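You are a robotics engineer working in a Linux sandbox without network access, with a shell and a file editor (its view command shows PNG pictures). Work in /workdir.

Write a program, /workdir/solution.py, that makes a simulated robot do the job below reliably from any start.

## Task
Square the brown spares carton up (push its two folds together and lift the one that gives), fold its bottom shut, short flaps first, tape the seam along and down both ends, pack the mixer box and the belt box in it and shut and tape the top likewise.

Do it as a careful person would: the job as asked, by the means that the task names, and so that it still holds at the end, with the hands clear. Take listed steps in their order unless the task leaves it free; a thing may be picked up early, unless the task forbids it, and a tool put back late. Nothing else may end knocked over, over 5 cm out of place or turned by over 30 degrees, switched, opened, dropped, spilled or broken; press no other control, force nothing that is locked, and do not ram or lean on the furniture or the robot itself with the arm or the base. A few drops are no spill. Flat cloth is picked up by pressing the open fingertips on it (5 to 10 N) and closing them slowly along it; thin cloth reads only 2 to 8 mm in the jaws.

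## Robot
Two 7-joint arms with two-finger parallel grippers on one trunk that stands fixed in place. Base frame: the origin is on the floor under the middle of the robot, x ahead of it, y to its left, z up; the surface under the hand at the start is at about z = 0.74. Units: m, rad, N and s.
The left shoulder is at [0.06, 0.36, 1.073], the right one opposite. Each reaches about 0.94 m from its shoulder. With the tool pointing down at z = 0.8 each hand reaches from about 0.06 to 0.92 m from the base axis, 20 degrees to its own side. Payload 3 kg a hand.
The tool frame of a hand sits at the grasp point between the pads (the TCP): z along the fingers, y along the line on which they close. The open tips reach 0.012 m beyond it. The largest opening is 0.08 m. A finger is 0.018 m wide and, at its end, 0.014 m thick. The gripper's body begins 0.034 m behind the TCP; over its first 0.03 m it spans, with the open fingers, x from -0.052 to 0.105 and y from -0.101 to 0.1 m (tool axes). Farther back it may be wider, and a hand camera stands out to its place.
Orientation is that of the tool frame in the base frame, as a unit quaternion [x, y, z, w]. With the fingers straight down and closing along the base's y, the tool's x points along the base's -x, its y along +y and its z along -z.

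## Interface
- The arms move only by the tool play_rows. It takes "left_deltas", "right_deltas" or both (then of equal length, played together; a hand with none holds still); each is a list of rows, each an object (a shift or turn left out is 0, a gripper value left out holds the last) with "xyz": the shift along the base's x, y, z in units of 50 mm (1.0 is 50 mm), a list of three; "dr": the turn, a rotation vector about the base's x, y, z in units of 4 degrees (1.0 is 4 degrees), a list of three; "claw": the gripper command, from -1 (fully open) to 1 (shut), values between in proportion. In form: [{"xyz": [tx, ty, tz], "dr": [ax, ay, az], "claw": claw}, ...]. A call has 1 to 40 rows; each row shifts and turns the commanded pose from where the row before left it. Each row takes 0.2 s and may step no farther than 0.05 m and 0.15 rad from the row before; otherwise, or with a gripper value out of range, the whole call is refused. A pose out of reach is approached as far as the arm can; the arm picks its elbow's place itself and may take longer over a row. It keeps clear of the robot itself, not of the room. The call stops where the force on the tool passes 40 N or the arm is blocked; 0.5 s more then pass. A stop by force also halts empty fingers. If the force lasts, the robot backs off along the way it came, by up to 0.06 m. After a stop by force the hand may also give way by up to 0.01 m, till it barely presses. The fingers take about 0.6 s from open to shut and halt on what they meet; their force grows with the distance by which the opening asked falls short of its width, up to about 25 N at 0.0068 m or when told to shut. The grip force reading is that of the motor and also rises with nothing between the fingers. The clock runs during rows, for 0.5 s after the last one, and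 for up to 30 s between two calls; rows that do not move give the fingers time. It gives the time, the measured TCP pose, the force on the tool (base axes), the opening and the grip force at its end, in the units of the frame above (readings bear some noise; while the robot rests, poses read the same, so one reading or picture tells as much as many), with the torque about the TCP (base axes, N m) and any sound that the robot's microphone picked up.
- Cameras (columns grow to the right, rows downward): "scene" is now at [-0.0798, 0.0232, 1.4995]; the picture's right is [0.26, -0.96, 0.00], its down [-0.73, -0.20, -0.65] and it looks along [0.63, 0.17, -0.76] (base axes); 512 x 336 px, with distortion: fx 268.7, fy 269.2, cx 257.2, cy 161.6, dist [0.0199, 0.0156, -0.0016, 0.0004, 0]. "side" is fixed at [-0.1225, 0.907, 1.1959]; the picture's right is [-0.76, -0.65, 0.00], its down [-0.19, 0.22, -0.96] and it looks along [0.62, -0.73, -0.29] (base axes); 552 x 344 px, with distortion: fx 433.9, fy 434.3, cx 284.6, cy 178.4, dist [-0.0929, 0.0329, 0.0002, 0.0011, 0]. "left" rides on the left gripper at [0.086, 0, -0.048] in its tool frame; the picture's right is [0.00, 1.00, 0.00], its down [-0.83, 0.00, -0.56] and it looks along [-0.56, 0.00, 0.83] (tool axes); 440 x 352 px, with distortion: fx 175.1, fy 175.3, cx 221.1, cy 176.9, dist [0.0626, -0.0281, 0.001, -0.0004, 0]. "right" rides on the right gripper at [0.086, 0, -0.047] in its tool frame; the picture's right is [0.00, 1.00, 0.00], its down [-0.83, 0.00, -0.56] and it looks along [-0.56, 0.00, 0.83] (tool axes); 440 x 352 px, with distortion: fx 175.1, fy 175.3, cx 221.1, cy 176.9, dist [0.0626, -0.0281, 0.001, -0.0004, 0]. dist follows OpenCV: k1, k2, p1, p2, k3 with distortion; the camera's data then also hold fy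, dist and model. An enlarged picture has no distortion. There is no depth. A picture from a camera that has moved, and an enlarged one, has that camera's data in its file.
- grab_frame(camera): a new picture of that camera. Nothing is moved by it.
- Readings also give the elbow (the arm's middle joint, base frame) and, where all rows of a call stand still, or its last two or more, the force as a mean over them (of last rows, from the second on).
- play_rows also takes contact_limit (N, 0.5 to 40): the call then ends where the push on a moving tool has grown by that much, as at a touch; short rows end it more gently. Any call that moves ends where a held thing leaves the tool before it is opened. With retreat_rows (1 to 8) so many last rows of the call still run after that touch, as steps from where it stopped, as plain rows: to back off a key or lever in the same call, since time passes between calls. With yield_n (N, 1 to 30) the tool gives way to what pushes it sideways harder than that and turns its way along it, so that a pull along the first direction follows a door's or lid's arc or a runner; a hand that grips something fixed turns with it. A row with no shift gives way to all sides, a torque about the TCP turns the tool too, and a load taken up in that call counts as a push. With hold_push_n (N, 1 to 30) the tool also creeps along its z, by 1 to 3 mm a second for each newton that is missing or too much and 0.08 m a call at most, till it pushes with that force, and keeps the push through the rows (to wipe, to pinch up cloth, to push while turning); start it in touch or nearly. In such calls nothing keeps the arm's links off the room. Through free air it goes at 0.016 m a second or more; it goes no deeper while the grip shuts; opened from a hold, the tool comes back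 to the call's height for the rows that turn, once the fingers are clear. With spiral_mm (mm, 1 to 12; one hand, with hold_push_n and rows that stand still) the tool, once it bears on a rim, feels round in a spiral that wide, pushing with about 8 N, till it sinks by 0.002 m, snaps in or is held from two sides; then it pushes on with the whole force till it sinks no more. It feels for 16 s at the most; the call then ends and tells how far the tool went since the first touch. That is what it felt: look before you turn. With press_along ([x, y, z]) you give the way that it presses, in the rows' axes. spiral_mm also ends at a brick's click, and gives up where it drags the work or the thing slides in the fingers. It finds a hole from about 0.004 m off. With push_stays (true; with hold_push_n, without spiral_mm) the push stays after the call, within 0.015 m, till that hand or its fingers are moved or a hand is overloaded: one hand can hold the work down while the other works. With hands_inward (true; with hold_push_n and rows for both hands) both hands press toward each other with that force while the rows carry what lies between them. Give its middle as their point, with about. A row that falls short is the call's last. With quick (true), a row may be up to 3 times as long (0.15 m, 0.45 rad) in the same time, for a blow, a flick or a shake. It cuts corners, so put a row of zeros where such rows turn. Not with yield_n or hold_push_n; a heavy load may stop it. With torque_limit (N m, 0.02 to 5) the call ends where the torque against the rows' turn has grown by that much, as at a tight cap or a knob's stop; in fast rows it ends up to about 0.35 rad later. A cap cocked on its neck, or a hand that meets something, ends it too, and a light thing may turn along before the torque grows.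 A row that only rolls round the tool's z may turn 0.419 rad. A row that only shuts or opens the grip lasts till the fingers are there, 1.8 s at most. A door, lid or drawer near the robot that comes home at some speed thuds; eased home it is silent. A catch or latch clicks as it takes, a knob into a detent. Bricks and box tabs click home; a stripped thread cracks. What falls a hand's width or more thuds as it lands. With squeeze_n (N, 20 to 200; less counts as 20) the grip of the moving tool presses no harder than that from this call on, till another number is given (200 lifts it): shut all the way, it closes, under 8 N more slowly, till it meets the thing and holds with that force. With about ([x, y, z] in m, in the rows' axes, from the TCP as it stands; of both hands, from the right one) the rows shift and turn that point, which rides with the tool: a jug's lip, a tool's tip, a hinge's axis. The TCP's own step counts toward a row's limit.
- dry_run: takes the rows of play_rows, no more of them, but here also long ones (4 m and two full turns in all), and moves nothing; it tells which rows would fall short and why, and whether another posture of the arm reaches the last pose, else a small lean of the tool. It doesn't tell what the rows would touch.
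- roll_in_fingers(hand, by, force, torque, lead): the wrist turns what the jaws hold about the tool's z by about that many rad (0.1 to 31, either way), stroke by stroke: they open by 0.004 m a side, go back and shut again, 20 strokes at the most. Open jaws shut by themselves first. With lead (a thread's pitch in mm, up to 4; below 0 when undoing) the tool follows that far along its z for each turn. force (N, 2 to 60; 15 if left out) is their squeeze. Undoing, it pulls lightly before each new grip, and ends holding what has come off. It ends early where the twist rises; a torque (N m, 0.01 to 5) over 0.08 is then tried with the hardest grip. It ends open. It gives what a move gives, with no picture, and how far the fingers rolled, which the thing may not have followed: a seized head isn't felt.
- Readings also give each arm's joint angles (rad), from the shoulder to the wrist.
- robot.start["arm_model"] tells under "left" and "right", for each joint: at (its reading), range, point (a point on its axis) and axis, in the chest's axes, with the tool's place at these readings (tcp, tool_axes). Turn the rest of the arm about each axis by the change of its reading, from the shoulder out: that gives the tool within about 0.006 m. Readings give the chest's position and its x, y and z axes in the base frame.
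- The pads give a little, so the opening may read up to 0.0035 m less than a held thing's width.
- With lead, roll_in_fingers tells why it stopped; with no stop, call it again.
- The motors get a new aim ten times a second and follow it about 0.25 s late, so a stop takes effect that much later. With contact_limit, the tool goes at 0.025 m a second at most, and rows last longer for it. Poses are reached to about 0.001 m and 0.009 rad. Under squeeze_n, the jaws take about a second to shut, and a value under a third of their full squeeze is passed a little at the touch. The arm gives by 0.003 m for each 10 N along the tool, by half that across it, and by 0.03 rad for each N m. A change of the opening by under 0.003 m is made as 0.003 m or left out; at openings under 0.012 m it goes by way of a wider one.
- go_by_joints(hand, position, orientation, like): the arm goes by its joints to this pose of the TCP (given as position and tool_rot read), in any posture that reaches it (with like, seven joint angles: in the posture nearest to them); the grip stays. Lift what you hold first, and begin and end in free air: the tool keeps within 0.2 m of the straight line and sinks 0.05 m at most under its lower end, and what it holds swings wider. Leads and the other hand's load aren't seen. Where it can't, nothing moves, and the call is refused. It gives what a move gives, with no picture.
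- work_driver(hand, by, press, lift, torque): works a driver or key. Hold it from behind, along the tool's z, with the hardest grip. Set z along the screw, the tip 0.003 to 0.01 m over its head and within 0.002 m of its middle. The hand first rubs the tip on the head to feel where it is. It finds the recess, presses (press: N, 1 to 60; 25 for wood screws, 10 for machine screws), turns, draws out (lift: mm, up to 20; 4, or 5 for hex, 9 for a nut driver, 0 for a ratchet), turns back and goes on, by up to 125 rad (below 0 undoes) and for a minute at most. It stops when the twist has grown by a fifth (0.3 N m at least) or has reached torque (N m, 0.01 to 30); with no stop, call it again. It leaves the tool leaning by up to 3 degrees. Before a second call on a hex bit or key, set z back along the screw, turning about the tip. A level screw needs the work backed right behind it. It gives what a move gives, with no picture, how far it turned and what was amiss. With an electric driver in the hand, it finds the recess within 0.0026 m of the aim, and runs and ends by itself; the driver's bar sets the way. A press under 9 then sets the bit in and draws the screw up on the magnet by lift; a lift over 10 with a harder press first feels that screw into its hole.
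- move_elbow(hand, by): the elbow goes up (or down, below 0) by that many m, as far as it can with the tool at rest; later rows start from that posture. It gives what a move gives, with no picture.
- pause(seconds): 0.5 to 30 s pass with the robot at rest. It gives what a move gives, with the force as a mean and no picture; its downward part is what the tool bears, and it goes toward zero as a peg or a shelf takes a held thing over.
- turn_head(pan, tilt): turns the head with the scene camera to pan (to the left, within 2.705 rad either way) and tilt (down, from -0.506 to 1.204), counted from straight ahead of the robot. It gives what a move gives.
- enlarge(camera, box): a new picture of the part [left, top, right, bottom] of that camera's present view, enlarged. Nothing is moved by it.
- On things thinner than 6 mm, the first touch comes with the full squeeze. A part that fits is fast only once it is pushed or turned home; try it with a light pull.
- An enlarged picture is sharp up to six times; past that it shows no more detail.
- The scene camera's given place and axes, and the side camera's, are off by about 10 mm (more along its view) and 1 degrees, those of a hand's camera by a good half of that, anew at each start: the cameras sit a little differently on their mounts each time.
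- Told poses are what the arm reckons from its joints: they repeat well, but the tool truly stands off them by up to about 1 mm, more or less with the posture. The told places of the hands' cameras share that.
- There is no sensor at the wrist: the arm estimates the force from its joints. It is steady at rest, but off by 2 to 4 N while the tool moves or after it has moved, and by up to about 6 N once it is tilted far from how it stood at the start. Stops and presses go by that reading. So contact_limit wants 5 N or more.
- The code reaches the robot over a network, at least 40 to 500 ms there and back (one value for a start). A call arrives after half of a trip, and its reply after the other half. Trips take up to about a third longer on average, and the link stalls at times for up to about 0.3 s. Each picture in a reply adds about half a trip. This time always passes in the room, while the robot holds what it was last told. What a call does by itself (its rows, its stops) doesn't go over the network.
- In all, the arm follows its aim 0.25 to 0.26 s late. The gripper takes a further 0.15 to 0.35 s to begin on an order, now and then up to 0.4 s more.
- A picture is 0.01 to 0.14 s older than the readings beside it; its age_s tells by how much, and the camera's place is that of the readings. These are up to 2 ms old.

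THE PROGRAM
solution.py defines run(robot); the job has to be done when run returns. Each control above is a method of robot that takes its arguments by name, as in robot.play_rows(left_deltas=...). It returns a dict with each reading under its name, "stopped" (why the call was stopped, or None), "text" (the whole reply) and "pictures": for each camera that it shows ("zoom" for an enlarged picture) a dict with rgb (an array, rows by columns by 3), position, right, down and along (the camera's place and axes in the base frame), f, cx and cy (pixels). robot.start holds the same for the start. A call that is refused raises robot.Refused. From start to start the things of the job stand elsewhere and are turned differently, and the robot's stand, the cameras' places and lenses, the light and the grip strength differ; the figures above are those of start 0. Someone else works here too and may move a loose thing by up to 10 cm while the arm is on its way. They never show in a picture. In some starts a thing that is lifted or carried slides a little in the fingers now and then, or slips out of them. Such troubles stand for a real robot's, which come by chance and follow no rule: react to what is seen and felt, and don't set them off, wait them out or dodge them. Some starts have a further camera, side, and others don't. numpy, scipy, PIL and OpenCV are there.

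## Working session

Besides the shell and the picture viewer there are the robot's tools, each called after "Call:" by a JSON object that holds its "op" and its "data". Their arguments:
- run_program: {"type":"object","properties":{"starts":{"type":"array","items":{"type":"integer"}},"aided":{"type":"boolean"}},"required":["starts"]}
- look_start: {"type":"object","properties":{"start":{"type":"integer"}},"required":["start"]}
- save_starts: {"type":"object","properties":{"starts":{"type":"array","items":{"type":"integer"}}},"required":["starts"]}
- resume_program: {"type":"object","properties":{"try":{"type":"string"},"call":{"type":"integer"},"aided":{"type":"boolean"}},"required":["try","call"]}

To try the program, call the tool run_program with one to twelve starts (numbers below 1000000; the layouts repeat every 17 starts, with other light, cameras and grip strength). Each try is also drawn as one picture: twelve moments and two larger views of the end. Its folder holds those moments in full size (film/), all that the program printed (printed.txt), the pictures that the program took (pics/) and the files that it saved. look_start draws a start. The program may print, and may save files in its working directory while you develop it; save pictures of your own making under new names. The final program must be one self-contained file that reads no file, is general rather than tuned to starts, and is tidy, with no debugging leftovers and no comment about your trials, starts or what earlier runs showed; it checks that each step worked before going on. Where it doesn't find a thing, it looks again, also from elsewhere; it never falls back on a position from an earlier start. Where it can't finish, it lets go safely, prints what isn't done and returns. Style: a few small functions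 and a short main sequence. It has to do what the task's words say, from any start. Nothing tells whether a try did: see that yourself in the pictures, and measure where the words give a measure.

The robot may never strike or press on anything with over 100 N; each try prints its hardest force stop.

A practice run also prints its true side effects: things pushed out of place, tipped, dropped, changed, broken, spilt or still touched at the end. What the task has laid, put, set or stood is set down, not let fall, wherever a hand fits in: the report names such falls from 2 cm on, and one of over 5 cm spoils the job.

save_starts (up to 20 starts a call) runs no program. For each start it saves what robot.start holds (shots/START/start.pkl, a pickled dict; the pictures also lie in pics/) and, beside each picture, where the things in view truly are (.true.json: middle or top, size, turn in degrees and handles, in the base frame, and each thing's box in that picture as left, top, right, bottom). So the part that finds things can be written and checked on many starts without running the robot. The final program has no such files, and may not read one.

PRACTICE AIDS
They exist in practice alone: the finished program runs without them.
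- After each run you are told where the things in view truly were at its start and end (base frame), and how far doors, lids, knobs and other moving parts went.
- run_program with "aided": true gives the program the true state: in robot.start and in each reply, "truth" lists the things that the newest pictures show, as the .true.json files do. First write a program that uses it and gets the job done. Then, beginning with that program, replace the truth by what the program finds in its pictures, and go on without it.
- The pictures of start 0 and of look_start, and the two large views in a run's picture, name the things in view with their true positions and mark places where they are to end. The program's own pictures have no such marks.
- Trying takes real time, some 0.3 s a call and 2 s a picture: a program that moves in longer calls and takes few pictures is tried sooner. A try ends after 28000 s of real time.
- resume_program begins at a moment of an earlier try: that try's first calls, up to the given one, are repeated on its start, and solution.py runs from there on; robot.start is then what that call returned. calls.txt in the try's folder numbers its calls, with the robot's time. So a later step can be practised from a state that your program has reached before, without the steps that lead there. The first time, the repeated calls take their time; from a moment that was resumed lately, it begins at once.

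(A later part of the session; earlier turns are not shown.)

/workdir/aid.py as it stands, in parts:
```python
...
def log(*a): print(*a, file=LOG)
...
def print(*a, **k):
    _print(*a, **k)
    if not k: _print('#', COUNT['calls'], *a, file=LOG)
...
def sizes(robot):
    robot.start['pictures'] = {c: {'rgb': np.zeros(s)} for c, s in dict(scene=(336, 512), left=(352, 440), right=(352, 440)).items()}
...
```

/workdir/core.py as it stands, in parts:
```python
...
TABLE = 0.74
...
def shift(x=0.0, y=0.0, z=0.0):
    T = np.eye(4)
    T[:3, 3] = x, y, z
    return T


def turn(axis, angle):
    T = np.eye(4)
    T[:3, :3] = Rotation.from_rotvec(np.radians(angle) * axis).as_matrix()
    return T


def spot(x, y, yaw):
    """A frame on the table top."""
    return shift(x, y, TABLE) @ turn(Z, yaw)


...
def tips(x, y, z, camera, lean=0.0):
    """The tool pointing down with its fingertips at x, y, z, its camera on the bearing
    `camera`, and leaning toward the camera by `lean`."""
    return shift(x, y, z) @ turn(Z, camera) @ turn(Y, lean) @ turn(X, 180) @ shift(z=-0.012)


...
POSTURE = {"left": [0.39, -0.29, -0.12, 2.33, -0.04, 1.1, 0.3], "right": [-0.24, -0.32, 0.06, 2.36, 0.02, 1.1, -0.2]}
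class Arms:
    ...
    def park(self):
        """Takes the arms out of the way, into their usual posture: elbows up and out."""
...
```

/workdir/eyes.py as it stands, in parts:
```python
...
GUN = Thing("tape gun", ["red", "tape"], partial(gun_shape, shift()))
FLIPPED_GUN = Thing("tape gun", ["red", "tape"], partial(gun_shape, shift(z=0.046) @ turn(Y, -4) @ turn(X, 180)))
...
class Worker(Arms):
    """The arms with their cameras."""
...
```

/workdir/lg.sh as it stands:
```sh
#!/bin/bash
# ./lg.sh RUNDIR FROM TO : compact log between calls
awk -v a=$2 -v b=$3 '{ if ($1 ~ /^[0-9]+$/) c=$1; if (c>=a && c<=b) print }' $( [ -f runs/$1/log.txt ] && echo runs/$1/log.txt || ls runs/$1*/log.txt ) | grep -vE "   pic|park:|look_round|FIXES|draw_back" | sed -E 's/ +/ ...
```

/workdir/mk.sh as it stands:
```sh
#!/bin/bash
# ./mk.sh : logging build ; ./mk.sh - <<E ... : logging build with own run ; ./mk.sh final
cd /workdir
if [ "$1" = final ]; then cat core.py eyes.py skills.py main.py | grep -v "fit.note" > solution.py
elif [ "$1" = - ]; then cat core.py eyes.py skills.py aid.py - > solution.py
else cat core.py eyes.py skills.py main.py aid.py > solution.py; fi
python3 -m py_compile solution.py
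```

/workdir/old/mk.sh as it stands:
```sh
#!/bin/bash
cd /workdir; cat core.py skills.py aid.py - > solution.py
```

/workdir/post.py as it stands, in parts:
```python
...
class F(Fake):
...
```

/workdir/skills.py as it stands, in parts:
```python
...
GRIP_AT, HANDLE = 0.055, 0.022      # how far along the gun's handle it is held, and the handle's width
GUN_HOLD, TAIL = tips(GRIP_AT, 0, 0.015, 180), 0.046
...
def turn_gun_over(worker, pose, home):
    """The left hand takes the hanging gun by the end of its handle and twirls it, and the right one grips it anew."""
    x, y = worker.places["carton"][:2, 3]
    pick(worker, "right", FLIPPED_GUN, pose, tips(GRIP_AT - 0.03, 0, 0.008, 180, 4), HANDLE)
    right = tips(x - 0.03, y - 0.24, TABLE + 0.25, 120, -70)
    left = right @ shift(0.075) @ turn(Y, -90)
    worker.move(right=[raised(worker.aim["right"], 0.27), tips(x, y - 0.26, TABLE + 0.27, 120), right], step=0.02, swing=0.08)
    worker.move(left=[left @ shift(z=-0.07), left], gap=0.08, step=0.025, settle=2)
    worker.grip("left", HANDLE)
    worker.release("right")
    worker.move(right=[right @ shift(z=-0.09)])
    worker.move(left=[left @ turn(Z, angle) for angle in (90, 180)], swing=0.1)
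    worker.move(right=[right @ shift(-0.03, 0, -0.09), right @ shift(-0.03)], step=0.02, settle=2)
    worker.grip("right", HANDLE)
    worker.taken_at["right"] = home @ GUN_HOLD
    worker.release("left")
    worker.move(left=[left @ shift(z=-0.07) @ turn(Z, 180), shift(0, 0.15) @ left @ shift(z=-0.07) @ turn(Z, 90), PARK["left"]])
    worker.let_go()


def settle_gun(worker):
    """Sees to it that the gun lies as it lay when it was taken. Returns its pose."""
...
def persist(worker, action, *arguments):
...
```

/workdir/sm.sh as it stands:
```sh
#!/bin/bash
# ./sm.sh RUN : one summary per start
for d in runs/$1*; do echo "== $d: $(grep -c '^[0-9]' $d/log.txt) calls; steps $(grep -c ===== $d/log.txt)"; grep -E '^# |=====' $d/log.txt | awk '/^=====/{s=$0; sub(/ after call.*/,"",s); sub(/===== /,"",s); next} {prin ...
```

Call:
{"op": "resume_program", "data": {"try": "073_start77", "call": 138, "aided": true}}

```text
start 77: the program ran to its end; ended at 348 s after 12 calls; force stops 0; side effects: none; picture: runs/075_start77/film.png
truly, at the start (base frame, m): brown spares carton middle [0.428, -0.067, 0.742], turned -80.0 degrees; mixer box middle [0.647, 0.173, 0.759], turned 5.0 degrees; brown spares carton inside top [0.384, -0.075, 0.818], turned -80.0 degrees; belt box middle [0.475, 0.134, 0.757], turned 120.0 degrees; brown spares carton back top flap middle [0.542, -0.199, 0.751], turned to 0.0 degrees (shut 90.0, open 0.0); brown spares carton back wall middle [0.454, -0.214, 0.751], turned to 178.0 degrees (shut 90.0, open 0.0); brown spares carton right top flap middle [0.544, -0.234, 0.744], turned to -0.0 degrees (shut 90.0, open 0.0); brown spares carton right wall middle [0.461, -0.249, 0.744], turned to 2.0 degrees (shut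 90.0, open 0.0); brown spares carton front top flap middle [0.516, -0.051, 0.742], turned to 0.0 degrees (shut 90.0, open 0.0); brown spares carton back bottom flap middle [0.367, -0.23, 0.751], turned to 0.0 degrees (shut 90.0, open 0.0); brown spares carton left top flap middle [0.506, -0.017, 0.748], turned to 0.0 degrees (shut 90.0, open 0.0); brown spares carton right bottom flap middle [0.377, -0.264, 0.744], turned to -0.0 degrees (shut 90.0, open 0.0); brown spares carton left wall middle [0.422, -0.032, 0.748], turned to 2.0 degrees (shut 90.0, open 0.0); brown spares carton front bottom flap middle [0.341, -0.082, 0.742], turned to 0.0 degrees (shut 90.0, open 0.0); brown spares carton left bottom flap middle [0.338, -0.047, 0.748], turned to 0.0 degrees (shut 90.0, open 0.0); red tape gun middle [0.521, -0.449, 0.769], turned 34.0 degrees
truly, at the end (base frame, m): brown spares carton middle [0.567, -0.182, 0.866], turned 23.0 degrees; mixer box middle [0.64, 0.24, 0.759], turned -90.0 degrees; brown spares carton inside top [0.537, -0.111, 0.911], turned 23.0 degrees; belt box middle [0.48, 0.242, 0.757], turned 90.0 degrees; red tape gun middle [0.483, -0.491, 0.769], turned 21.0 degrees; brown spares carton front bottom flap middle [0.555, -0.153, 0.94], turned to 53.2 degrees (shut 90.0, open 0.0); brown spares carton left bottom flap middle [0.473, -0.14, 0.913], turned to 90.9 degrees (shut 90.0, open 0.0); brown spares carton back bottom flap middle [0.525, -0.066, 0.94], turned to 53.2 degrees (shut 90.0, open 0.0); brown spares carton left wall middle [0.437, -0.153, 0.866], turned to 87.4 degrees (shut 90.0, open 0.0); brown spares carton back wall middle [0.513, -0.038, 0.866], turned to 92.6 degrees (shut 90.0, open 0.0); brown spares carton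 front top flap middle [0.567, -0.181, 0.778], turned to 0.8 degrees (shut 90.0, open 0.0); brown spares carton right bottom flap middle [0.607, -0.08, 0.913], turned to 90.2 degrees (shut 90.0, open 0.0); brown spares carton left top flap middle [0.437, -0.153, 0.782], turned to -0.0 degrees (shut 90.0, open 0.0); brown spares carton right wall middle [0.643, -0.066, 0.866], turned to 87.4 degrees (shut 90.0, open 0.0); brown spares carton back top flap middle [0.513, -0.038, 0.778], turned to 0.4 degrees (shut 90.0, open 0.0)
truly, parts that move: brown spares carton back top flap turns from 90 (shut) to 0 (open) degrees: 0 at the start, -0.2 to 0.6 on the way, 0.4 at the end; brown spares carton back wall turns from 90 (shut) to 0 (open) degrees: 178 at the start, 45 to 178 on the way, 92.6 at the end; brown spares carton right top flap turns from 90 (shut) to 0 (open) degrees: -0 at the start, -0 to -0 on the way, 0 at the end; brown spares carton right wall turns from 90 (shut) to 0 (open) degrees: 2 at the start, 2 to 135 on the way, 87.4 at the end; brown spares carton front top flap turns from 90 (shut) to 0 (open) degrees: 0 at the start, 0 to 0.8 on the way, 0.8 at the end; brown spares carton back bottom flap turns from 90 (shut) to 0 (open) degrees: 0 at the start, -2.3 to 90.3 on the way, 53.2 at the end; brown spares carton left top flap turns from 90 (shut) to 0 (open) degrees: 0 at the start, 0 to 0 on the way, -0 at the end; brown spares carton right bottom flap turns from 90 (shut) to 0 (open) degrees: -0 at the start, -0 to 151.9 on the way, 90.2 at the end
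GAVE UP stopped in row 20 (right hand): the held thing left the tool; the commanded pose is now the measured one
```

```bash
cd /workdir && ls runs | tail -2; ./lg.sh $(ls runs | tail -1) 0 200 220 | sed 's/Bb=.*t90//'
```

```text
074_start68
075_start77
4 look:453 turn_head t333 |  
 fit tape gun s OK [.45 -.515] 33.4 [] (227, 1.0, .0, 9309, .4) err(-2.4 1.4 -.6)
8 pick:546 t338 R[.47 -.501 .84 ] F[0 0 2] g80.0 |  
 fit tape gun r OK [.452 -.515] 33.3 [] (187, .93, .001, 8322, .52) err(-.5 .9 -.7)
10 pick:548 t342 R[.473 -.501 .767] F[0 -1 1] g80.0 |  
11 grip:156 t344 R[.473 -.501 .767] F[0 -1 1] g22.1 | GUN h[24 -1 -2] sag.3 tw.6  
12 turn_gun_over:905 t348 R[.478 -.458 1.015] F[0 0 1] g.0 |  STOP in row 20 (right hand): the held thing left the tool; the commanded pose is now the measured 
# 12 GAVE UP stopped in row 20 (right hand): the held thing left the tool; the commanded pose is now the measured one
```

```bash
cd /workdir && ./mk.sh - <<'E'
def flip(w):
    global pick
    home = settle_gun(w)
    real = pick
    pick = lambda wk, hand, thing, pose, hold, width: real(wk, hand, GUN, pose, tips(GRIP_AT - 0.03, 0, 0.015, 180), width)
    try: turn_gun_over(w, home, shift(0, 0, -0.004) @ home @ turn(Z, -25) @ turn(Y, -4))
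    finally: pick = real
    return home
def run(robot):
    sizes(robot); w = Worker(robot)
    w.fixes.update({c: np.array(v) for c, v in {'scene': [0.00941, -0.00204, 0.0077, -0.00097, 0.00304, -0.00026], 'left': [-0.00083, 0.00402, 0.00974, -0.00427, -0.00276, -0.00897], 'right': [0.00123, 0.00077, 0.0083, -0.00493, -0.00322, 0.00115]}.items()})
    w.places['carton'] = spot(0.49, -0.11, -10)
    try:
        w.park()
        home = persist(w, flip)
        log('--- flipped')
        w.places['gun'] = home
        persist(w, settle_gun)
        log('--- settled')
    except Trouble as t: print('GAVE UP', t)
E
```

```text
(no output)
```

Call:
{"op": "resume_program", "data": {"try": "073_start77", "call": 138, "aided": true}}

```text
start 77: the program ran to its end; ended at 499 s after 59 calls; force stops 0; side effects: none; picture: runs/076_start77/film.png
truly, at the start (base frame, m): brown spares carton middle [0.428, -0.067, 0.742], turned -80.0 degrees; mixer box middle [0.647, 0.173, 0.759], turned 5.0 degrees; brown spares carton inside top [0.384, -0.075, 0.818], turned -80.0 degrees; belt box middle [0.475, 0.134, 0.757], turned 120.0 degrees; brown spares carton back top flap middle [0.542, -0.199, 0.751], turned to 0.0 degrees (shut 90.0, open 0.0); brown spares carton back wall middle [0.454, -0.214, 0.751], turned to 178.0 degrees (shut 90.0, open 0.0); brown spares carton right top flap middle [0.544, -0.234, 0.744], turned to -0.0 degrees (shut 90.0, open 0.0); brown spares carton right wall middle [0.461, -0.249, 0.744], turned to 2.0 degrees (shut 90.0, open 0.0); brown spares carton front top flap middle [0.516, -0.051, 0.742], turned to 0.0 degrees (shut 90.0, open 0.0); brown spares carton back bottom flap middle [0.367, -0.23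, 0.751], turned to 0.0 degrees (shut 90.0, open 0.0); brown spares carton left top flap middle [0.506, -0.017, 0.748], turned to 0.0 degrees (shut 90.0, open 0.0); brown spares carton right bottom flap middle [0.377, -0.264, 0.744], turned to -0.0 degrees (shut 90.0, open 0.0); brown spares carton left wall middle [0.422, -0.032, 0.748], turned to 2.0 degrees (shut 90.0, open 0.0); brown spares carton front bottom flap middle [0.341, -0.082, 0.742], turned to 0.0 degrees (shut 90.0, open 0.0); brown spares carton left bottom flap middle [0.338, -0.047, 0.748], turned to 0.0 degrees (shut 90.0, open 0.0); red tape gun middle [0.521, -0.449, 0.769], turned 34.0 degrees
truly, at the end (base frame, m): brown spares carton middle [0.567, -0.182, 0.866], turned 23.0 degrees; mixer box middle [0.64, 0.24, 0.759], turned -90.0 degrees; brown spares carton inside top [0.537, -0.111, 0.911], turned 23.0 degrees; belt box middle [0.48, 0.242, 0.757], turned 90.0 degrees; red tape gun middle [0.526, -0.447, 0.769], turned 32.0 degrees; brown spares carton front bottom flap middle [0.555, -0.153, 0.94], turned to 53.2 degrees (shut 90.0, open 0.0); brown spares carton back bottom flap middle [0.525, -0.066, 0.94], turned to 53.2 degrees (shut 90.0, open 0.0); brown spares carton left bottom flap middle [0.473, -0.14, 0.913], turned to 90.9 degrees (shut 90.0, open 0.0); brown spares carton back wall middle [0.513, -0.038, 0.866], turned to 92.6 degrees (shut 90.0, open 0.0); brown spares carton left wall middle [0.437, -0.153, 0.866], turned to 87.4 degrees (shut 90.0, open 0.0); brown spares carton right bottom flap middle [0.607, -0.08, 0.913], turned to 90.2 degrees (shut 90.0, open 0.0); brown spares carton right wall middle [0.643, -0.066, 0.866], turned to 87.4 degrees (shut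 90.0, open 0.0); brown spares carton front top flap middle [0.567, -0.181, 0.778], turned to 0.8 degrees (shut 90.0, open 0.0); brown spares carton back top flap middle [0.513, -0.038, 0.778], turned to 0.4 degrees (shut 90.0, open 0.0); brown spares carton left top flap middle [0.437, -0.153, 0.782], turned to -0.0 degrees (shut 90.0, open 0.0)
truly, parts that move: brown spares carton back top flap turns from 90 (shut) to 0 (open) degrees: 0 at the start, 0 to 0.4 on the way, 0.4 at the end; brown spares carton back wall turns from 90 (shut) to 0 (open) degrees: 178 at the start, 92.6 to 178 on the way, 92.6 at the end; brown spares carton right top flap turns from 90 (shut) to 0 (open) degrees: -0 at the start, -0 to -0 on the way, 0 at the end; brown spares carton right wall turns from 90 (shut) to 0 (open) degrees: 2 at the start, 2 to 87.4 on the way, 87.4 at the end; brown spares carton front top flap turns from 90 (shut) to 0 (open) degrees: 0 at the start, 0 to 0.8 on the way, 0.8 at the end; brown spares carton back bottom flap turns from 90 (shut) to 0 (open) degrees: 0 at the start, 0 to 53.2 on the way, 53.2 at the end; brown spares carton left top flap turns from 90 (shut) to 0 (open) degrees: 0 at the start, 0 to 0 on the way, -0 at the end; brown spares carton right bottom flap turns from 90 (shut) to 0 (open) degrees: -0 at the start, -0 to 90.2 on the way, 90.2 at the end
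Trouble: the grip missed
Trouble: the grip missed
Trouble: the grip missed
GAVE UP the grip missed
```

```bash
cd /workdir && ls runs | tail -1; ./lg.sh $(ls runs | tail -1) 0 200 220 | sed 's/Bb=.*t90//'
```

```text
076_start77
4 look:453 turn_head t333 |  
 fit tape gun s OK [.45 -.515] 33.3 [] (220, 1.0, .0, 9202, .38) err(-2.5 1.4 -.7)
8 pick:546 t338 R[.471 -.501 .84 ] F[0 0 1] g80.0 |  
 fit tape gun r OK [.452 -.515] 33.9 [] (185, .92, .001, 8218, .52) err(-.4 .4 -.1)
10 pick:548 t342 R[.473 -.501 .767] F[0 0 1] g80.0 |  
11 grip:156 t343 R[.473 -.501 .767] F[0 -1 1] g21.9 | GUN h[25 -1 -2] sag.1 tw-.3  
12 turn_gun_over:905 t352 R[.481 -.367 1.013] F[0 0 -3] g21.9 | GUN h[21 0 -10] sag21.2 tw.7  
13 turn_gun_over:905 t355 R[.466 -.361 .996] F[1 -1 -1] g21.9 | GUN h[22 0 -11] sag21.2 tw.5  
14 turn_gun_over:906 t361 L[.452 -.337 1.065] F[-1 0 4] g79.5 | GUN h[22 0 -10] sag20.8 tw.9  
15 grip:156 t363 L[.452 -.337 1.065] F[-1 0 4] g.0 | GUN h[22 0 -10] sag20.8 tw.9  
# 15 Trouble: the grip missed
16 release:162 t364 L[.452 -.338 1.065] F[-1 0 5] g74.5 | GUN h[22 0 -10] sag20.8 tw.9  
17 put_back:173 t371 R[.472 -.5 .807] F[-1 1 -1] g22.1 | GUN h[23 -1 -6] sag11.5 tw-.0  
18 set_down:167 t374 R[.473 -.501 .768] F[1 0 -3] g21.9 | GUN h[23 -1 -1] sag.3 tw-.2  STOP in row 2 (right hand): the force on the tool changed by as much as w
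19 release:162 t375 R[.472 -.501 .768] F[1 0 0] g74.4 |  
20 release:162 t376 R[.472 -.501 .768] F[1 0 0] g74.4 |  
21 withdraw:189 t380 R[.472 -.501 1.06 ] F[0 0 0] g74.4 |  
 fit tape gun s OK [.451 -.515] 33.4 [] (225, 1.0, .0, 9470, .39) err(-2.8 .9 -.6)
26 pick:546 t393 R[.471 -.501 .84 ] F[1 0 1] g80.0 |  
 fit tape gun r OK [.453 -.514] 33.5 [] (175, .91, .001, 8124, .49) err(-.9 .6 -.5)
28 pick:548 t397 R[.474 -.5 .767] F[0 0 1] g80.0 |  
29 grip:156 t399 R[.474 -.5 .767] F[1 0 1] g22.1 | GUN h[24 -1 -2] sag.1 tw.2  
30 turn_gun_over:905 t408 R[.481 -.366 1.013] F[0 -1 -4] g21.9 | GUN h[18 1 -15] sag36.0 tw2.2  
31 turn_gun_over:905 t411 R[.467 -.36 .996] F[0 -1 -2] g21.9 | GUN h[18 0 -15] sag36.2 tw2.2  
32 turn_gun_over:906 t417 L[.453 -.337 1.066] F[0 -1 4] g79.6 | GUN h[18 0 -15] sag35.9 tw2.8  
33 grip:156 t419 L[.453 -.337 1.065] F[0 -1 4] g.0 | GUN h[18 0 -15] sag35.9 tw2.8  
# 33 Trouble: the grip missed
34 release:162 t420 L[.453 -.337 1.066] F[0 -1 4] g75.1 | GUN h[18 0 -15] sag35.9 tw2.8  
35 put_back:173 t427 R[.473 -.5 .808] F[0 0 0] g22.1 | GUN h[22 0 -5] sag10.8 tw-.3  
36 set_down:167 t430 R[.473 -.5 .768] F[1 -1 -1] g21.9 | GUN h[22 -1 -1] sag.3 tw-.2  STOP in row 2 (right hand): the force on the tool changed by as much as wa
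37 release:162 t431 R[.473 -.5 .768] F[1 -1 0] g74.8 |  
38 release:162 t432 R[.473 -.5 .768] F[1 -1 0] g74.8 |  
39 withdraw:189 t435 R[.471 -.5 1.059] F[0 0 0] g74.8 |  
 fit tape gun s OK [.451 -.513] 32.8 [] (225, 1.0, .0, 9352, .39) err(-2.3 1.3 -.2)
44 pick:546 t448 R[.472 -.5 .84 ] F[0 0 0] g80.0 |  
 fit tape gun r OK [.453 -.512] 32.8 [] (183, .91, .001, 8206, .51) err(-.1 .7 -.2)
46 pick:548 t452 R[.475 -.499 .767] F[1 0 0] g80.0 |  
47 grip:156 t454 R[.475 -.499 .767] F[1 0 0] g22.1 | GUN h[25 -1 -2] sag-.2 tw.1  
48 turn_gun_over:905 t463 R[.48 -.367 1.013] F[1 0 -4] g21.9 | GUN h[18 1 -16] sag37.6 tw2.2  
49 turn_gun_over:905 t465 R[.466 -.362 .996] F[1 0 -3] g21.9 | GUN h[18 0 -16] sag37.8 tw2.7  
50 turn_gun_over:906 t472 L[.453 -.337 1.064] F[-1 -1 3] g80.0 | GUN h[18 0 -16] sag37.6 tw2.6  
51 grip:156 t474 L[.454 -.337 1.064] F[-1 -1 4] g.0 | GUN h[18 0 -16] sag37.6 tw2.6  
# 51 Trouble: the grip missed
52 release:162 t475 L[.454 -.337 1.064] F[-1 -1 4] g75.1 | GUN h[18 0 -16] sag37.6 tw2.6  
53 put_back:173 t482 R[.474 -.499 .807] F[-1 0 0] g22.1 | GUN h[22 0 -5] sag10.9 tw-.3  
54 set_down:167 t484 R[.474 -.5 .768] F[0 0 -1] g21.9 | GUN h[22 -1 -1] sag.3 tw.2  STOP in row 2 (right hand): the force on the tool changed by as much as was 
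55 release:162 t486 R[.474 -.499 .768] F[0 0 1] g74.5 |  
56 release:162 t487 R[.474 -.499 .768] F[0 0 1] g74.5 |  
57 withdraw:189 t490 R[.474 -.5 1.06 ] F[0 -1 0] g74.5 |  
# 59 GAVE UP the grip missed
```

```bash
cd /workdir && python3 - <<'E'
s=open('skills.py').read()
s=s.replace('tips(GRIP_AT - 0.03, 0, 0.008, 180, 4)','tips(GRIP_AT, 0, 0.009, 180, 4)')
s=s.replace('left = right @ shift(0.075) @ turn(Y, -90)','left = right @ shift(0.098) @ turn(Y, -90)')
s=s.replace('right = tips(x - 0.03, y - 0.24, TABLE + 0.25, 120, -70)','right = tips(x - 0.03, y - 0.24, TABLE + 0.23, 120, -70)')
s=s.replace('right=[right @ shift(-0.03, 0, -0.09), right @ shift(-0.03)], step=0.02','right=[right], step=0.02')
open('skills.py','w').write(s)
E
./mk.sh - <<'E'
def flip(w):
    global pick
    home = settle_gun(w)
    real = pick
    pick = lambda wk, hand, thing, pose, hold, width: real(wk, hand, GUN, pose, GUN_HOLD, width)
    try: turn_gun_over(w, home, shift(0, 0, -0.004) @ home @ turn(Z, -25) @ turn(Y, -4))
    finally: pick = real
    return home
def run(robot):
    sizes(robot); w = Worker(robot)
    w.fixes.update({c: np.array(v) for c, v in {'scene': [0.00941, -0.00204, 0.0077, -0.00097, 0.00304, -0.00026], 'left': [-0.00083, 0.00402, 0.00974, -0.00427, -0.00276, -0.00897], 'right': [0.00123, 0.00077, 0.0083, -0.00493, -0.00322, 0.00115]}.items()})
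    w.places['carton'] = spot(0.49, -0.11, -10)
    try:
        w.park()
        home = persist(w, flip)
        log('--- flipped')
        w.places['gun'] = home
        persist(w, settle_gun)
        log('--- settled')
    except Trouble as t: print('GAVE UP', t)
E
```

```text
(no output)
```

Call:
{"op": "resume_program", "data": {"try": "073_start77", "call": 138, "aided": true}}

```text
start 77: the program ran to its end; ended at 435 s after 50 calls; force stops 0; side effects: sc gun on the floor; picture: runs/077_start77/film.png
truly, at the start (base frame, m): brown spares carton middle [0.428, -0.067, 0.742], turned -80.0 degrees; mixer box middle [0.647, 0.173, 0.759], turned 5.0 degrees; brown spares carton inside top [0.384, -0.075, 0.818], turned -80.0 degrees; belt box middle [0.475, 0.134, 0.757], turned 120.0 degrees; brown spares carton back top flap middle [0.542, -0.199, 0.751], turned to 0.0 degrees (shut 90.0, open 0.0); brown spares carton back wall middle [0.454, -0.214, 0.751], turned to 178.0 degrees (shut 90.0, open 0.0); brown spares carton right top flap middle [0.544, -0.234, 0.744], turned to -0.0 degrees (shut 90.0, open 0.0); brown spares carton right wall middle [0.461, -0.249, 0.744], turned to 2.0 degrees (shut 90.0, open 0.0); brown spares carton front top flap middle [0.516, -0.051, 0.742], turned to 0.0 degrees (shut 90.0, open 0.0); brown spares carton back bottom flap middle [0.367, -0.23, 0.751], turned to 0.0 degrees (shut 90.0, open 0.0); brown spares carton left top flap middle [0.506, -0.017, 0.748], turned to 0.0 degrees (shut 90.0, open 0.0); brown spares carton right bottom flap middle [0.377, -0.264, 0.744], turned to -0.0 degrees (shut 90.0, open 0.0); brown spares carton left wall middle [0.422, -0.032, 0.748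], turned to 2.0 degrees (shut 90.0, open 0.0); brown spares carton front bottom flap middle [0.341, -0.082, 0.742], turned to 0.0 degrees (shut 90.0, open 0.0); brown spares carton left bottom flap middle [0.338, -0.047, 0.748], turned to 0.0 degrees (shut 90.0, open 0.0); red tape gun middle [0.521, -0.449, 0.769], turned 34.0 degrees
truly, at the end (base frame, m): brown spares carton middle [0.567, -0.182, 0.866], turned 23.0 degrees; mixer box middle [0.64, 0.24, 0.759], turned -90.0 degrees; brown spares carton inside top [0.537, -0.111, 0.911], turned 23.0 degrees; belt box middle [0.48, 0.242, 0.757], turned 90.0 degrees; brown spares carton front bottom flap middle [0.555, -0.153, 0.94], turned to 53.2 degrees (shut 90.0, open 0.0); brown spares carton back bottom flap middle [0.525, -0.066, 0.94], turned to 53.2 degrees (shut 90.0, open 0.0); brown spares carton left bottom flap middle [0.473, -0.14, 0.913], turned to 90.9 degrees (shut 90.0, open 0.0); brown spares carton back wall middle [0.513, -0.038, 0.866], turned to 92.6 degrees (shut 90.0, open 0.0); brown spares carton left wall middle [0.437, -0.153, 0.866], turned to 87.4 degrees (shut 90.0, open 0.0); brown spares carton right bottom flap middle [0.607, -0.08, 0.913], turned to 90.2 degrees (shut 90.0, open 0.0); brown spares carton right wall middle [0.643, -0.066, 0.866], turned to 87.4 degrees (shut 90.0, open 0.0); brown spares carton front top flap middle [0.567, -0.181, 0.778], turned to 0.8 degrees (shut 90.0, open 0.0); brown spares carton back top flap middle [0.513, -0.038, 0.778], turned to 0.4 degrees (shut 90.0, open 0.0); brown spares carton left top flap middle [0.437, -0.153, 0.782], turned to -0.0 degrees (shut 90.0, open 0.0)
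truly, parts that move: brown spares carton back top flap turns from 90 (shut) to 0 (open) degrees: 0 at the start, 0 to 0.4 on the way, 0.4 at the end; brown spares carton back wall turns from 90 (shut) to 0 (open) degrees: 178 at the start, 92.6 to 178 on the way, 92.6 at the end; brown spares carton right top flap turns from 90 (shut) to 0 (open) degrees: -0 at the start, -0 to -0 on the way, 0 at the end; brown spares carton right wall turns from 90 (shut) to 0 (open) degrees: 2 at the start, 2 to 87.4 on the way, 87.4 at the end; brown spares carton front top flap turns from 90 (shut) to 0 (open) degrees: 0 at the start, 0 to 0.8 on the way, 0.8 at the end; brown spares carton back bottom flap turns from 90 (shut) to 0 (open) degrees: 0 at the start, 0 to 53.2 on the way, 53.2 at the end; brown spares carton left top flap turns from 90 (shut) to 0 (open) degrees: 0 at the start, 0 to 0 on the way, -0 at the end; brown spares carton right bottom flap turns from 90 (shut) to 0 (open) degrees: -0 at the start, -0 to 90.2 on the way, 90.2 at the end
Trouble: stopped in row 32 (left hand): the held thing left the tool; the commanded pose is now the measured one
Cut short: a pose was out of reach
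Trouble: the tape gun is not to be seen
Trouble: the tape gun is not to be seen
GAVE UP the tape gun is not to be seen
```

```bash
cd /workdir && ls runs | tail -1; ./lg.sh $(ls runs | tail -1) 0 200 220 | sed 's/Bb=.*t90//'
```

```text
077_start77
4 look:453 turn_head t333 |  
 fit tape gun s OK [.45 -.515] 33.3 [] (220, 1.0, .0, 9206, .38) err(-2.5 1.4 -.7)
8 pick:546 t338 R[.495 -.485 .84 ] F[0 0 2] g80.0 |  
 fit tape gun r OK [.454 -.513] 33.7 [] (220, .96, .0, 11018, .55) err(1.5 1.1 -.3)
10 pick:548 t342 R[.499 -.483 .767] F[0 0 1] g80.0 |  
11 grip:156 t343 R[.499 -.483 .767] F[0 -1 1] g21.9 | GUN h[56 -1 -2] sag.0 tw-.1  
12 turn_gun_over:905 t352 R[.482 -.366 1.005] F[0 -1 -3] g21.9 | GUN h[55 0 -3] sag.6 tw.4  
13 turn_gun_over:905 t355 R[.467 -.36 .975] F[0 -1 -1] g21.9 | GUN h[55 0 -3] sag.7 tw.0  
14 turn_gun_over:906 t361 L[.45 -.331 1.066] F[-1 0 4] g79.5 | GUN h[55 0 -2] sag.1 tw-.2  
15 grip:156 t363 L[.45 -.331 1.066] F[-1 1 4] g21.9 | GUN h[55 0 -2] sag.1 tw-.3  
16 release:162 t364 R[.467 -.36 .975] F[1 -1 2] g74.5 |  
17 turn_gun_over:909 t366 R[.509 -.433 1.006] F[1 0 2] g74.5 |  
18 turn_gun_over:910 t373 L[.45 -.331 1.065] F[-1 -1 4] g.0 |  STOP in row 32 (left hand): the held thing left the tool; the commanded pose is now the measured 
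# 18 Trouble: stopped in row 32 (left hand): the held thing left the tool; the commanded pose is now the measured one
19 release:162 t374 L[.45 -.331 1.066] F[-1 -2 4] g74.5 thud, thud |  
20 release:162 t375 R[.509 -.433 1.006] F[1 -1 2] g74.5 |  
21 withdraw:189 t377 R[.547 -.498 1.06 ] F[1 -1 2] g74.5 |  
# 22 Cut short: a pose was out of reach
 fit tape gun l NO [.888 -.059] -130.0 [] (0, .0, .0, -1354, .0) err(11.7 -674.1 -66.0)
 fit tape gun l NO [.687 -.519] 40.0 [] (0, .0, .0, -931, .0) err(-313.5 -291.8 -76.0)
 fit tape gun l NO [.865 -.049] -120.0 [] (0, .0, .0, -1394, .0) err(30.7 -657.8 -56.0)
 fit tape gun l NO [.889 -.059] -110.0 [] (0, .0, .0, -1349, .0) err(11.0 -674.9 -46.0)
 fit tape gun l NO [.835 -.444] 170.0 [] (0, .0, .0, -1223, .0) err(-311.3 -457.4 54.0)
 fit tape gun l NO [.909 -.075] -130.0 [] (0, .0, .0, -1404, .0) err(-12.3 -686.5 -66.0)
 fit tape gun r NO [.954 -.149] 180.0 [] (0, .0, .0, -1190, .0) err(-97.8 -694.0 64.0)
 fit tape gun r NO [.763 -.005] -50.0 [] (0, .0, .0, -1621, .0) err(115.2 -586.0 14.0)
28 survey:470 t398 L[.53 .49 1.092] F[0 -2 2] g74.5 R[.53 -.69 1.091] F[0 0 0] g74.5 | [.567, -.182, .866] y23 t90 
 fit tape gun s NO [.617 -.177] -10.0 [] (0, .0, .0, -12897, .0) err(24.6 -378.8 54.0)
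 fit tape gun s NO [.653 -.208] 30.0 [] (0, .0, .0, -14984, .0) err(-19.2 -397.7 -86.0)
 fit tape gun l NO [.871 -.109] -120.0 [] (0, .0, .0, -844, .0) err(-26.2 -637.3 -56.0)
 fit tape gun l NO [.99 .619] 100.0 [] (0, .0, .0, -1293, .0) err(576.5 -1063.6 -16.0)
 fit tape gun l NO [.895 -.114] -110.0 [] (0, .0, .0, -958, .0) err(-41.4 -656.5 -46.0)
 fit tape gun l NO [1.003 .746] -90.0 [] (0, .0, .0, -1127, .0) err(684.4 -1130.0 -26.0)
 fit tape gun r NO [.949 -.033] -160.0 [] (0, .0, .0, -1609, .0) err(8.3 -740.1 84.0)
 fit tape gun r NO [.827 -.153] 100.0 [] (0, .0, .0, -1271, .0) err(-46.6 -578.1 -16.0)
# 33 Trouble: the tape gun is not to be seen
34 release:162 t408 L[.53 .49 1.092] F[0 -1 1] g74.5 | [.567, -.182, .866] y23 t90 
35 release:162 t408 R[.53 -.69 1.092] F[0 0 0] g74.5 | [.567, -.182, .866] y23 t90 
 fit tape gun s NO [.623 -.17 ] -10.0 [] (0, .0, .0, -12845, .0) err(27.9 -387.6 54.0)
 fit tape gun s NO [.845 -.217] 170.0 [] (0, .0, .0, -14773, .0) err(-111.5 -566.6 54.0)
 fit tape gun l NO [.83 -.18] 40.0 [] (0, .0, .0, -1191, .0) err(-71.8 -568.9 -76.0)
 fit tape gun l NO [.683 -.518] 40.0 [] (0, .0, .0, -919, .0) err(-311.5 -288.9 -76.0)
 fit tape gun l NO [.837 -.194] 70.0 [] (0, .0, .0, -1136, .0) err(-87.0 -568.9 -46.0)
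 fit tape gun l NO [.683 -.516] 60.0 [] (0, .0, .0, -974, .0) err(-309.2 -289.8 -56.0)
 fit tape gun r NO [.863 -.001] -100.0 [] (0, .0, .0, -1347, .0) err(74.8 -677.5 -36.0)
 fit tape gun r NO [.824 -.147] 90.0 [] (0, .0, .0, -1442, .0) err(-39.4 -577.9 -26.0)
42 survey:470 t422 L[.53 .49 1.092] F[1 -3 2] g74.5 R[.529 -.69 1.092] F[0 0 0] g74.5 | [.567, -.182, .866] y23 t90 
 fit tape gun s NO [.629 -.171] -10.0 [] (0, .0, .0, -12560, .0) err(24.6 -392.5 54.0)
 fit tape gun s NO [.617 -.172] 10.0 [] (0, .0, .001, -13525, .0) err(28.9 -380.8 74.0)
 fit tape gun l NO [.872 -.106] -130.0 [] (0, .0, .0, -911, .0) err(-23.6 -639.9 -66.0)
 fit tape gun l NO [.896 -.121] -100.0 [] (0, .0, .0, -866, .0) err(-48.2 -654.4 -36.0)
 fit tape gun r NO [.794 -.102] 80.0 [] (0, .0, .0, -429, .0) err(14.2 -571.4 -36.0)
 fit tape gun r NO [.817 -.147] 80.0 [] (0, .0, .0, -1358, .0) err(-36.4 -571.5 -36.0)
# 47 Trouble: the tape gun is not to be seen
48 release:162 t431 L[.53 .49 1.092] F[0 -3 2] g74.5 | [.567, -.182, .866] y23 t90 
49 release:162 t432 R[.53 -.69 1.092] F[0 0 0] g74.5 | [.567, -.182, .866] y23 t90 
# 50 GAVE UP the tape gun is not to be seen
```

View /workdir/runs/077_start77/film.png

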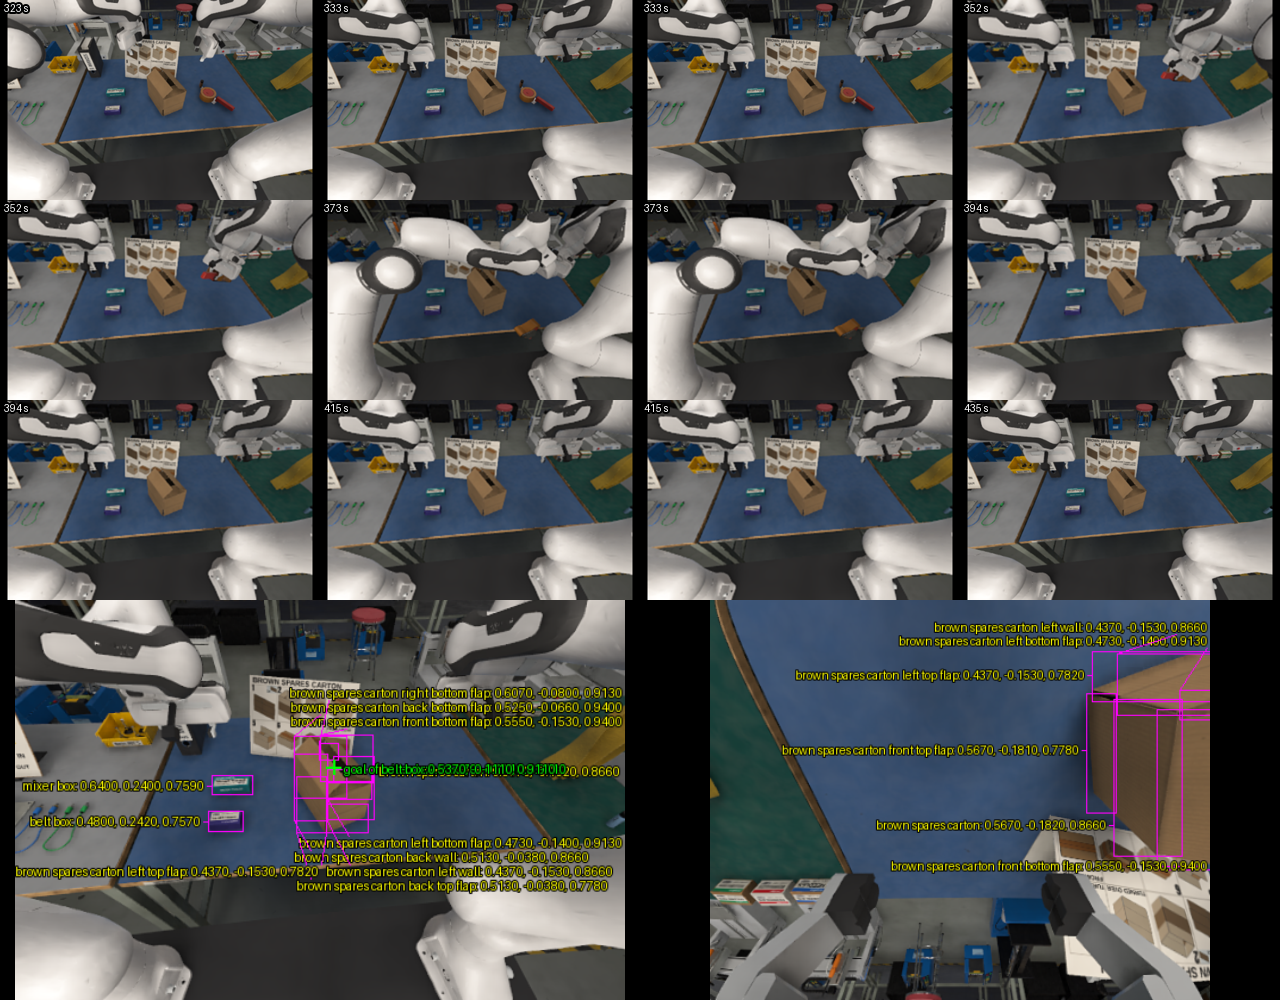

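```bash
cd /workdir && ./sm.sh 073 4 | cut -c1-120; ls runs/077_start77/film
```

```text
== runs/073_start68: 149 calls; steps 2
  [stand it bottom up] # 86 Trouble: a pose was out of reach
  [stand it bottom up] # 88 Cut short: a pose was out of reach
  [stand it bottom up] # 89 Cut short: a pose was out of reach
  [stand it bottom up] # 93 Cut short: a pose was out of reach
== runs/073_start69: 343 calls; steps 13
  [tape the top] # 343 The carton is packed, shut and taped.
== runs/073_start70: 356 calls; steps 13
  [tape the top] # 356 The carton is packed, shut and taped.
== runs/073_start71: 386 calls; steps 13
  [tape the bottom] # 147 Trouble: stopped in row 7 (right hand): the held thing left the tool; the commanded pose is no
  [tape the top] # 386 The carton is packed, shut and taped.
== runs/073_start72: 353 calls; steps 13
  [tape the top] # 353 The carton is packed, shut and taped.
== runs/073_start73: 376 calls; steps 13
  [pack the mixer box] # 232 Trouble: stopped in row 10 (left hand): the held thing left the tool; the commanded pose is
  [tape the top] # 376 The carton is packed, shut and taped.
== runs/073_start74: 357 calls; steps 13
  [tape the top] # 357 The carton is packed, shut and taped.
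== runs/073_start75: 415 calls; steps 13
  [tape the top] # 322 Trouble: stopped in row 9 (right hand): the held thing left the tool; the commanded pose is now t
  [tape the top] # 345 Trouble: the gun has slid in the fingers
  [tape the top] # 415 The carton is packed, shut and taped.
== runs/073_start76: 346 calls; steps 13
  [tape the top] # 346 The carton is packed, shut and taped.
== runs/073_start77: 278 calls; steps 5
  [tape the bottom] # 147 Trouble: stopped in row 4 (right hand): the held thing left the tool; the commanded pose is no
  [tape the bottom] # 169 Trouble: the tape gun is not to be seen
  [tape the bottom] # 191 Trouble: the tape gun is not to be seen
  [tape the bottom] # 213 Trouble: the tape gun is not to be seen
00_323s.png
01_333s.png
02_333s.png
03_352s.png
04_352s.png
05_373s.png
06_373s.png
07_394s.png
08_394s.png
09_415s.png
10_415s.png
11_435s.png
```

```bash
cd /workdir && cat > t.py <<'E'
from post import *
import re
np.set_printoptions(precision=2,suppress=True,linewidth=200)
F.release=noop
src=re.search(r'def turn_gun_over.*?\n\n\n',open('skills.py').read(),re.S).group(0)
def one(a):
    X0,b,lean=a
    exec(src.replace('tips(x - 0.03, y - 0.24, TABLE + 0.23, 120, -70)','tips(%f, y - 0.25, TABLE + 0.2, %d, %d)'%(X0,b,lean)).replace('tips(x, y - 0.26, TABLE + 0.27, 120)','tips(%f, y - 0.26, TABLE + 0.27, %d)'%(X0,b)),RR.__dict__)
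    out=''
    for y in (-.11,-.0585):
        w=F(POSTURE); w.places['carton']=spot(.5,y,-10)
        RR.turn_gun_over(w,spot(.43,y-.4,30),spot(.5,y-.38,15)); out+=' | %s e%.2f %.2f'%(str(w)[:-8],*w.el.values())
    return str(a)+out
with Pool() as p:
    for l in p.map(one,[(X0,b,l) for X0 in (.5,.55) for b in (60,90,120) for l in (-70,-80,-88)]): print(l)
E
timeout 500 python3 t.py; ./lg.sh 073_start69 118 136 150 | cut -c1-110; grep PLACES runs/073_start69/log.txt | head -1;  grep FIXES runs/073_start69/log.txt | tail -1
```

```text
(0.5, 60, -70) | -9.00 j4 m4   0.09 j7 m3  d0.29 m7 e0.36 0.36 | -0.57 j7 m6   0.00 j7 m3  d0.24 m7 e0.36 0.35
(0.5, 60, -80) | -9.00 j4 m4   0.09 j7 m3  d0.40 m4 e0.23 0.36 | -9.00 j4 m4   0.00 j7 m3  d0.27 m7 e0.35 0.35
(0.5, 60, -88) | -9.00 j4 m4   0.09 j7 m3  d0.52 m7 e0.31 0.36 | -9.00 j5 m4   0.00 j7 m3  d0.26 m7 e0.16 0.35
(0.5, 90, -70) |  0.05 j7 m8   0.40 j4 m1  d0.24 m7 e0.34 0.37 |  0.02 j7 m8   0.35 j4 m1  d0.24 m4 e0.32 0.36
(0.5, 90, -80) | -9.00 j3 m4   0.40 j4 m1  d0.61 m3 e0.41 0.37 | -2.44 j7 m8   0.35 j4 m1  d0.23 m7 e0.34 0.36
(0.5, 90, -88) | -9.00 j5 m4   0.40 j4 m1  d0.61 m3 e0.70 0.37 | -9.00 j3 m4   0.35 j4 m1  d0.50 m4 e0.48 0.36
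(0.5, 120, -70) |  0.61 j4 m6   0.40 j4 m1  d0.19 m7 e0.33 0.37 |  0.70 j7 m8   0.35 j4 m1  d0.21 m7 e0.33 0.36
(0.5, 120, -80) | -9.00 j4 m4   0.40 j4 m1  d0.23 m7 e0.31 0.37 |  0.45 j4 m8   0.35 j4 m1  d0.19 m7 e0.34 0.36
(0.5, 120, -88) | -9.00 j7 m4   0.40 j4 m1  d0.61 m3 e0.29 0.37 | -9.00 j5 m4   0.35 j4 m1  d0.45 m4 e0.33 0.36
(0.55, 60, -70) | -9.00 j4 m4   0.03 j7 m3  d0.61 m3 e0.37 0.38 | -9.00 j4 m4  -0.06 j7 m3  d0.29 m7 e0.34 0.37
(0.55, 60, -80) | -9.00 j7 m4   0.03 j7 m3  d0.24 m4 e0.31 0.38 | -9.00 j5 m4  -0.06 j7 m3  d0.56 m3 e0.39 0.37
(0.55, 60, -88) | -9.00 j5 m4   0.03 j7 m3  d0.57 m4 e0.16 0.38 | -9.00 j4 m4  -0.06 j7 m3  d0.27 m4 e0.34 0.37
(0.55, 90, -70) | -9.00 j4 m4   0.40 j4 m1  d0.24 m7 e0.34 0.38 | -0.05 j7 m8   0.35 j4 m1  d0.24 m4 e0.34 0.37
(0.55, 90, -80) | -9.00 j1 m4   0.40 j4 m1  d0.61 m3 e0.38 0.38 | -9.00 j4 m4   0.35 j4 m1  d0.32 m7 e0.35 0.37
(0.55, 90, -88) | -9.00 j3 m4   0.40 j4 m1  d0.32 m4 e0.31 0.38 | -9.00 j4 m4   0.35 j4 m1  d0.26 m7 e0.36 0.37
(0.55, 120, -70) |  0.32 j4 m6   0.40 j4 m1  d0.20 m7 e0.34 0.38 |  0.62 j7 m8   0.35 j4 m1  d0.22 m7 e0.34 0.37
(0.55, 120, -80) | -9.00 j6 m4   0.40 j4 m1  d0.43 m7 e0.43 0.38 | -9.00 j4 m4   0.35 j4 m1  d0.24 m7 e0.34 0.37
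(0.55, 120, -88) | -9.00 j5 m4   0.40 j4 m1  d0.61 m3 e0.62 0.38 | -9.00 j6 m4   0.35 j4 m1  d0.33 m4 e0.33 0.37
 fit carton slr OK [.555 -.109] 22.1 [2 88 88 62 58] (457, .91, .0, 52826, .43) err(-.2 -.2 -.9)
 fit tape gun s OK [.53 -.471] 10.1 [] (211, .99, .0, 10855, .46) err(-.1 -.8 .1)
121 pick:528 t278 R[.585 -.461 .84 ] F[0 -1 0] g80.0 | Bb=53 fbf=53 lbf=91 lw=87 rbf=89 [.582, -.181, .866] y2
 fit tape gun r OK [.529 -.469] 9.6 [] (198, .88, .002, 10043, .48) err(-.5 1.1 -.4)
123 pick:530 t282 R[.584 -.46 .767] F[0 0 0] g80.0 | Bb=53 fbf=53 lbf=91 lw=87 rbf=89 [.582, -.181, .866] y23 
124 grip:156 t284 R[.584 -.46 .767] F[-1 0 0] g21.9 | GUN h[55 -1 -2] sag.1 tw.1 Bb=53 fbf=53 lbf=91 lw=87 rbf
 handle slope -.3 depth -10.5 grip 44
126 tape_seam:890 t287 R[.584 -.459 1. ] F[0 -1 -4] g21.9 | GUN h[56 0 -1] sag.2 tw-.2 Bb=53 fbf=53 lbf=91 lw=
127 tape_seam:891 t293 R[.634 -.077 1.2 ] F[3 -4 -5] g21.9 | GUN h[56 0 -1] sag-.0 tw.2 Bb=53 fbf=53 lbf=91 lw
 handle slope -.1 depth -12.1 grip 43
 fit carton s OK [.555 -.109] 21.9 [2 88 88 50 60] (277, 1.0, .0, 34324, .54) err(-.2 -.4 -1.1)
130 run_tape:862 t296 R[.717 -.042 1.12 ] F[2 -3 -5] g21.9 | GUN h[56 0 -1] sag.6 tw-.0 Bb=53 fbf=53 lbf=91 lw
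131 run_tape:863 t300 L[.498 -.133 .988] F[1 -1 0] g65.0 | GUN h[56 0 -1] sag.4 tw-.0 Bb=53 fbf=53 lbf=91 lw=8
132 run_tape:864 t302 L[.498 -.134 .932] F[1 -2 12] g64.2 | GUN h[56 0 -1] sag.4 tw-.0 Bb=90 fbf=89 lbf=91 lw=
133 roll:814 t304 R[.717 -.042 1.052] F[2 -4 -4] g21.9 | GUN h[57 0 -1] sag.1 tw-.1 Bb=90 fbf=89 lbf=91 lw=87 
134 roll:816 t307 R[.702 -.049 1.062] F[9 0 -6] g22.0 rip | GUN h[56 0 -1] sag.2 tw.5 Bb=90 fbf=89 lbf=91 lw=8
135 run_tape:866 t309 R[.699 -.05 1.099] F[10 -1 -4] g22.2 rip, rip | GUN h[55 -1 -1] sag-.4 tw1.5 Bb=90 fbf=8
136 run_tape:867 t313 R[.691 -.053 1.108] F[4 -3 -5] g21.9 | GUN h[55 0 -2] sag.4 tw.2 Bb=90 fbf=89 lbf=91 lw=
===== square the carton up after call 42 PLACES {'carton': [0.555, -0.11, -10.0]}
      FIXES {'scene': [0.00794, 0.00865, -0.00359, -0.00787, -0.0114, 0.00624], 'left': [0.00289, -0.0003, 0.00862, 0.00057, 0.00516, 0.0009], 'right': [-0.00053, -0.00658, -0.00317, -0.00224, 0.01355, -0.00694]}
```

```bash
cd /workdir && python3 - <<'E'
s=open('skills.py').read()
s=s.replace('right = tips(x - 0.03, y - 0.24, TABLE + 0.23, 120, -70)','right = tips(0.53, y - 0.25, TABLE + 0.21, 120, -70)')
s=s.replace('tips(x, y - 0.26, TABLE + 0.27, 120), right]','tips(0.55, y - 0.27, TABLE + 0.27, 120), right]')
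s=s.replace('''    x, y = worker.places["carton"][:2, 3]
    pick(worker, "right", FLIPPED_GUN''','''    y = worker.places["carton"][1, 3]
    pick(worker, "right", FLIPPED_GUN''')
open('skills.py','w').write(s)
E
cat > fliptest.txt <<'E'
def flip(w):
    global pick
    home = settle_gun(w)
    real = pick
    pick = lambda wk, hand, thing, pose, hold, width: real(wk, hand, GUN, pose, GUN_HOLD, width)
    try: turn_gun_over(w, home, shift(0, 0, -0.004) @ home @ turn(Z, 25) @ turn(Y, -4))
    finally: pick = real
    return home
def run(robot):
    sizes(robot); w = Worker(robot)
    w.fixes.update({c: np.array(v) for c, v in FIX.items()})
    w.places['carton'] = spot(*PLACE)
    try:
        w.park()
        home = persist(w, flip)
        log('--- flipped')
        w.places['gun'] = home
        persist(w, settle_gun)
        log('--- settled')
    except Trouble as t: print('GAVE UP', t)
E
(echo "FIX=$(grep FIXES runs/073_start69/log.txt | tail -1 | sed 's/.*FIXES //')"; echo "PLACE=(0.555,-0.11,-10)"; cat fliptest.txt) | ./mk.sh -
```

```text
(no output)
```

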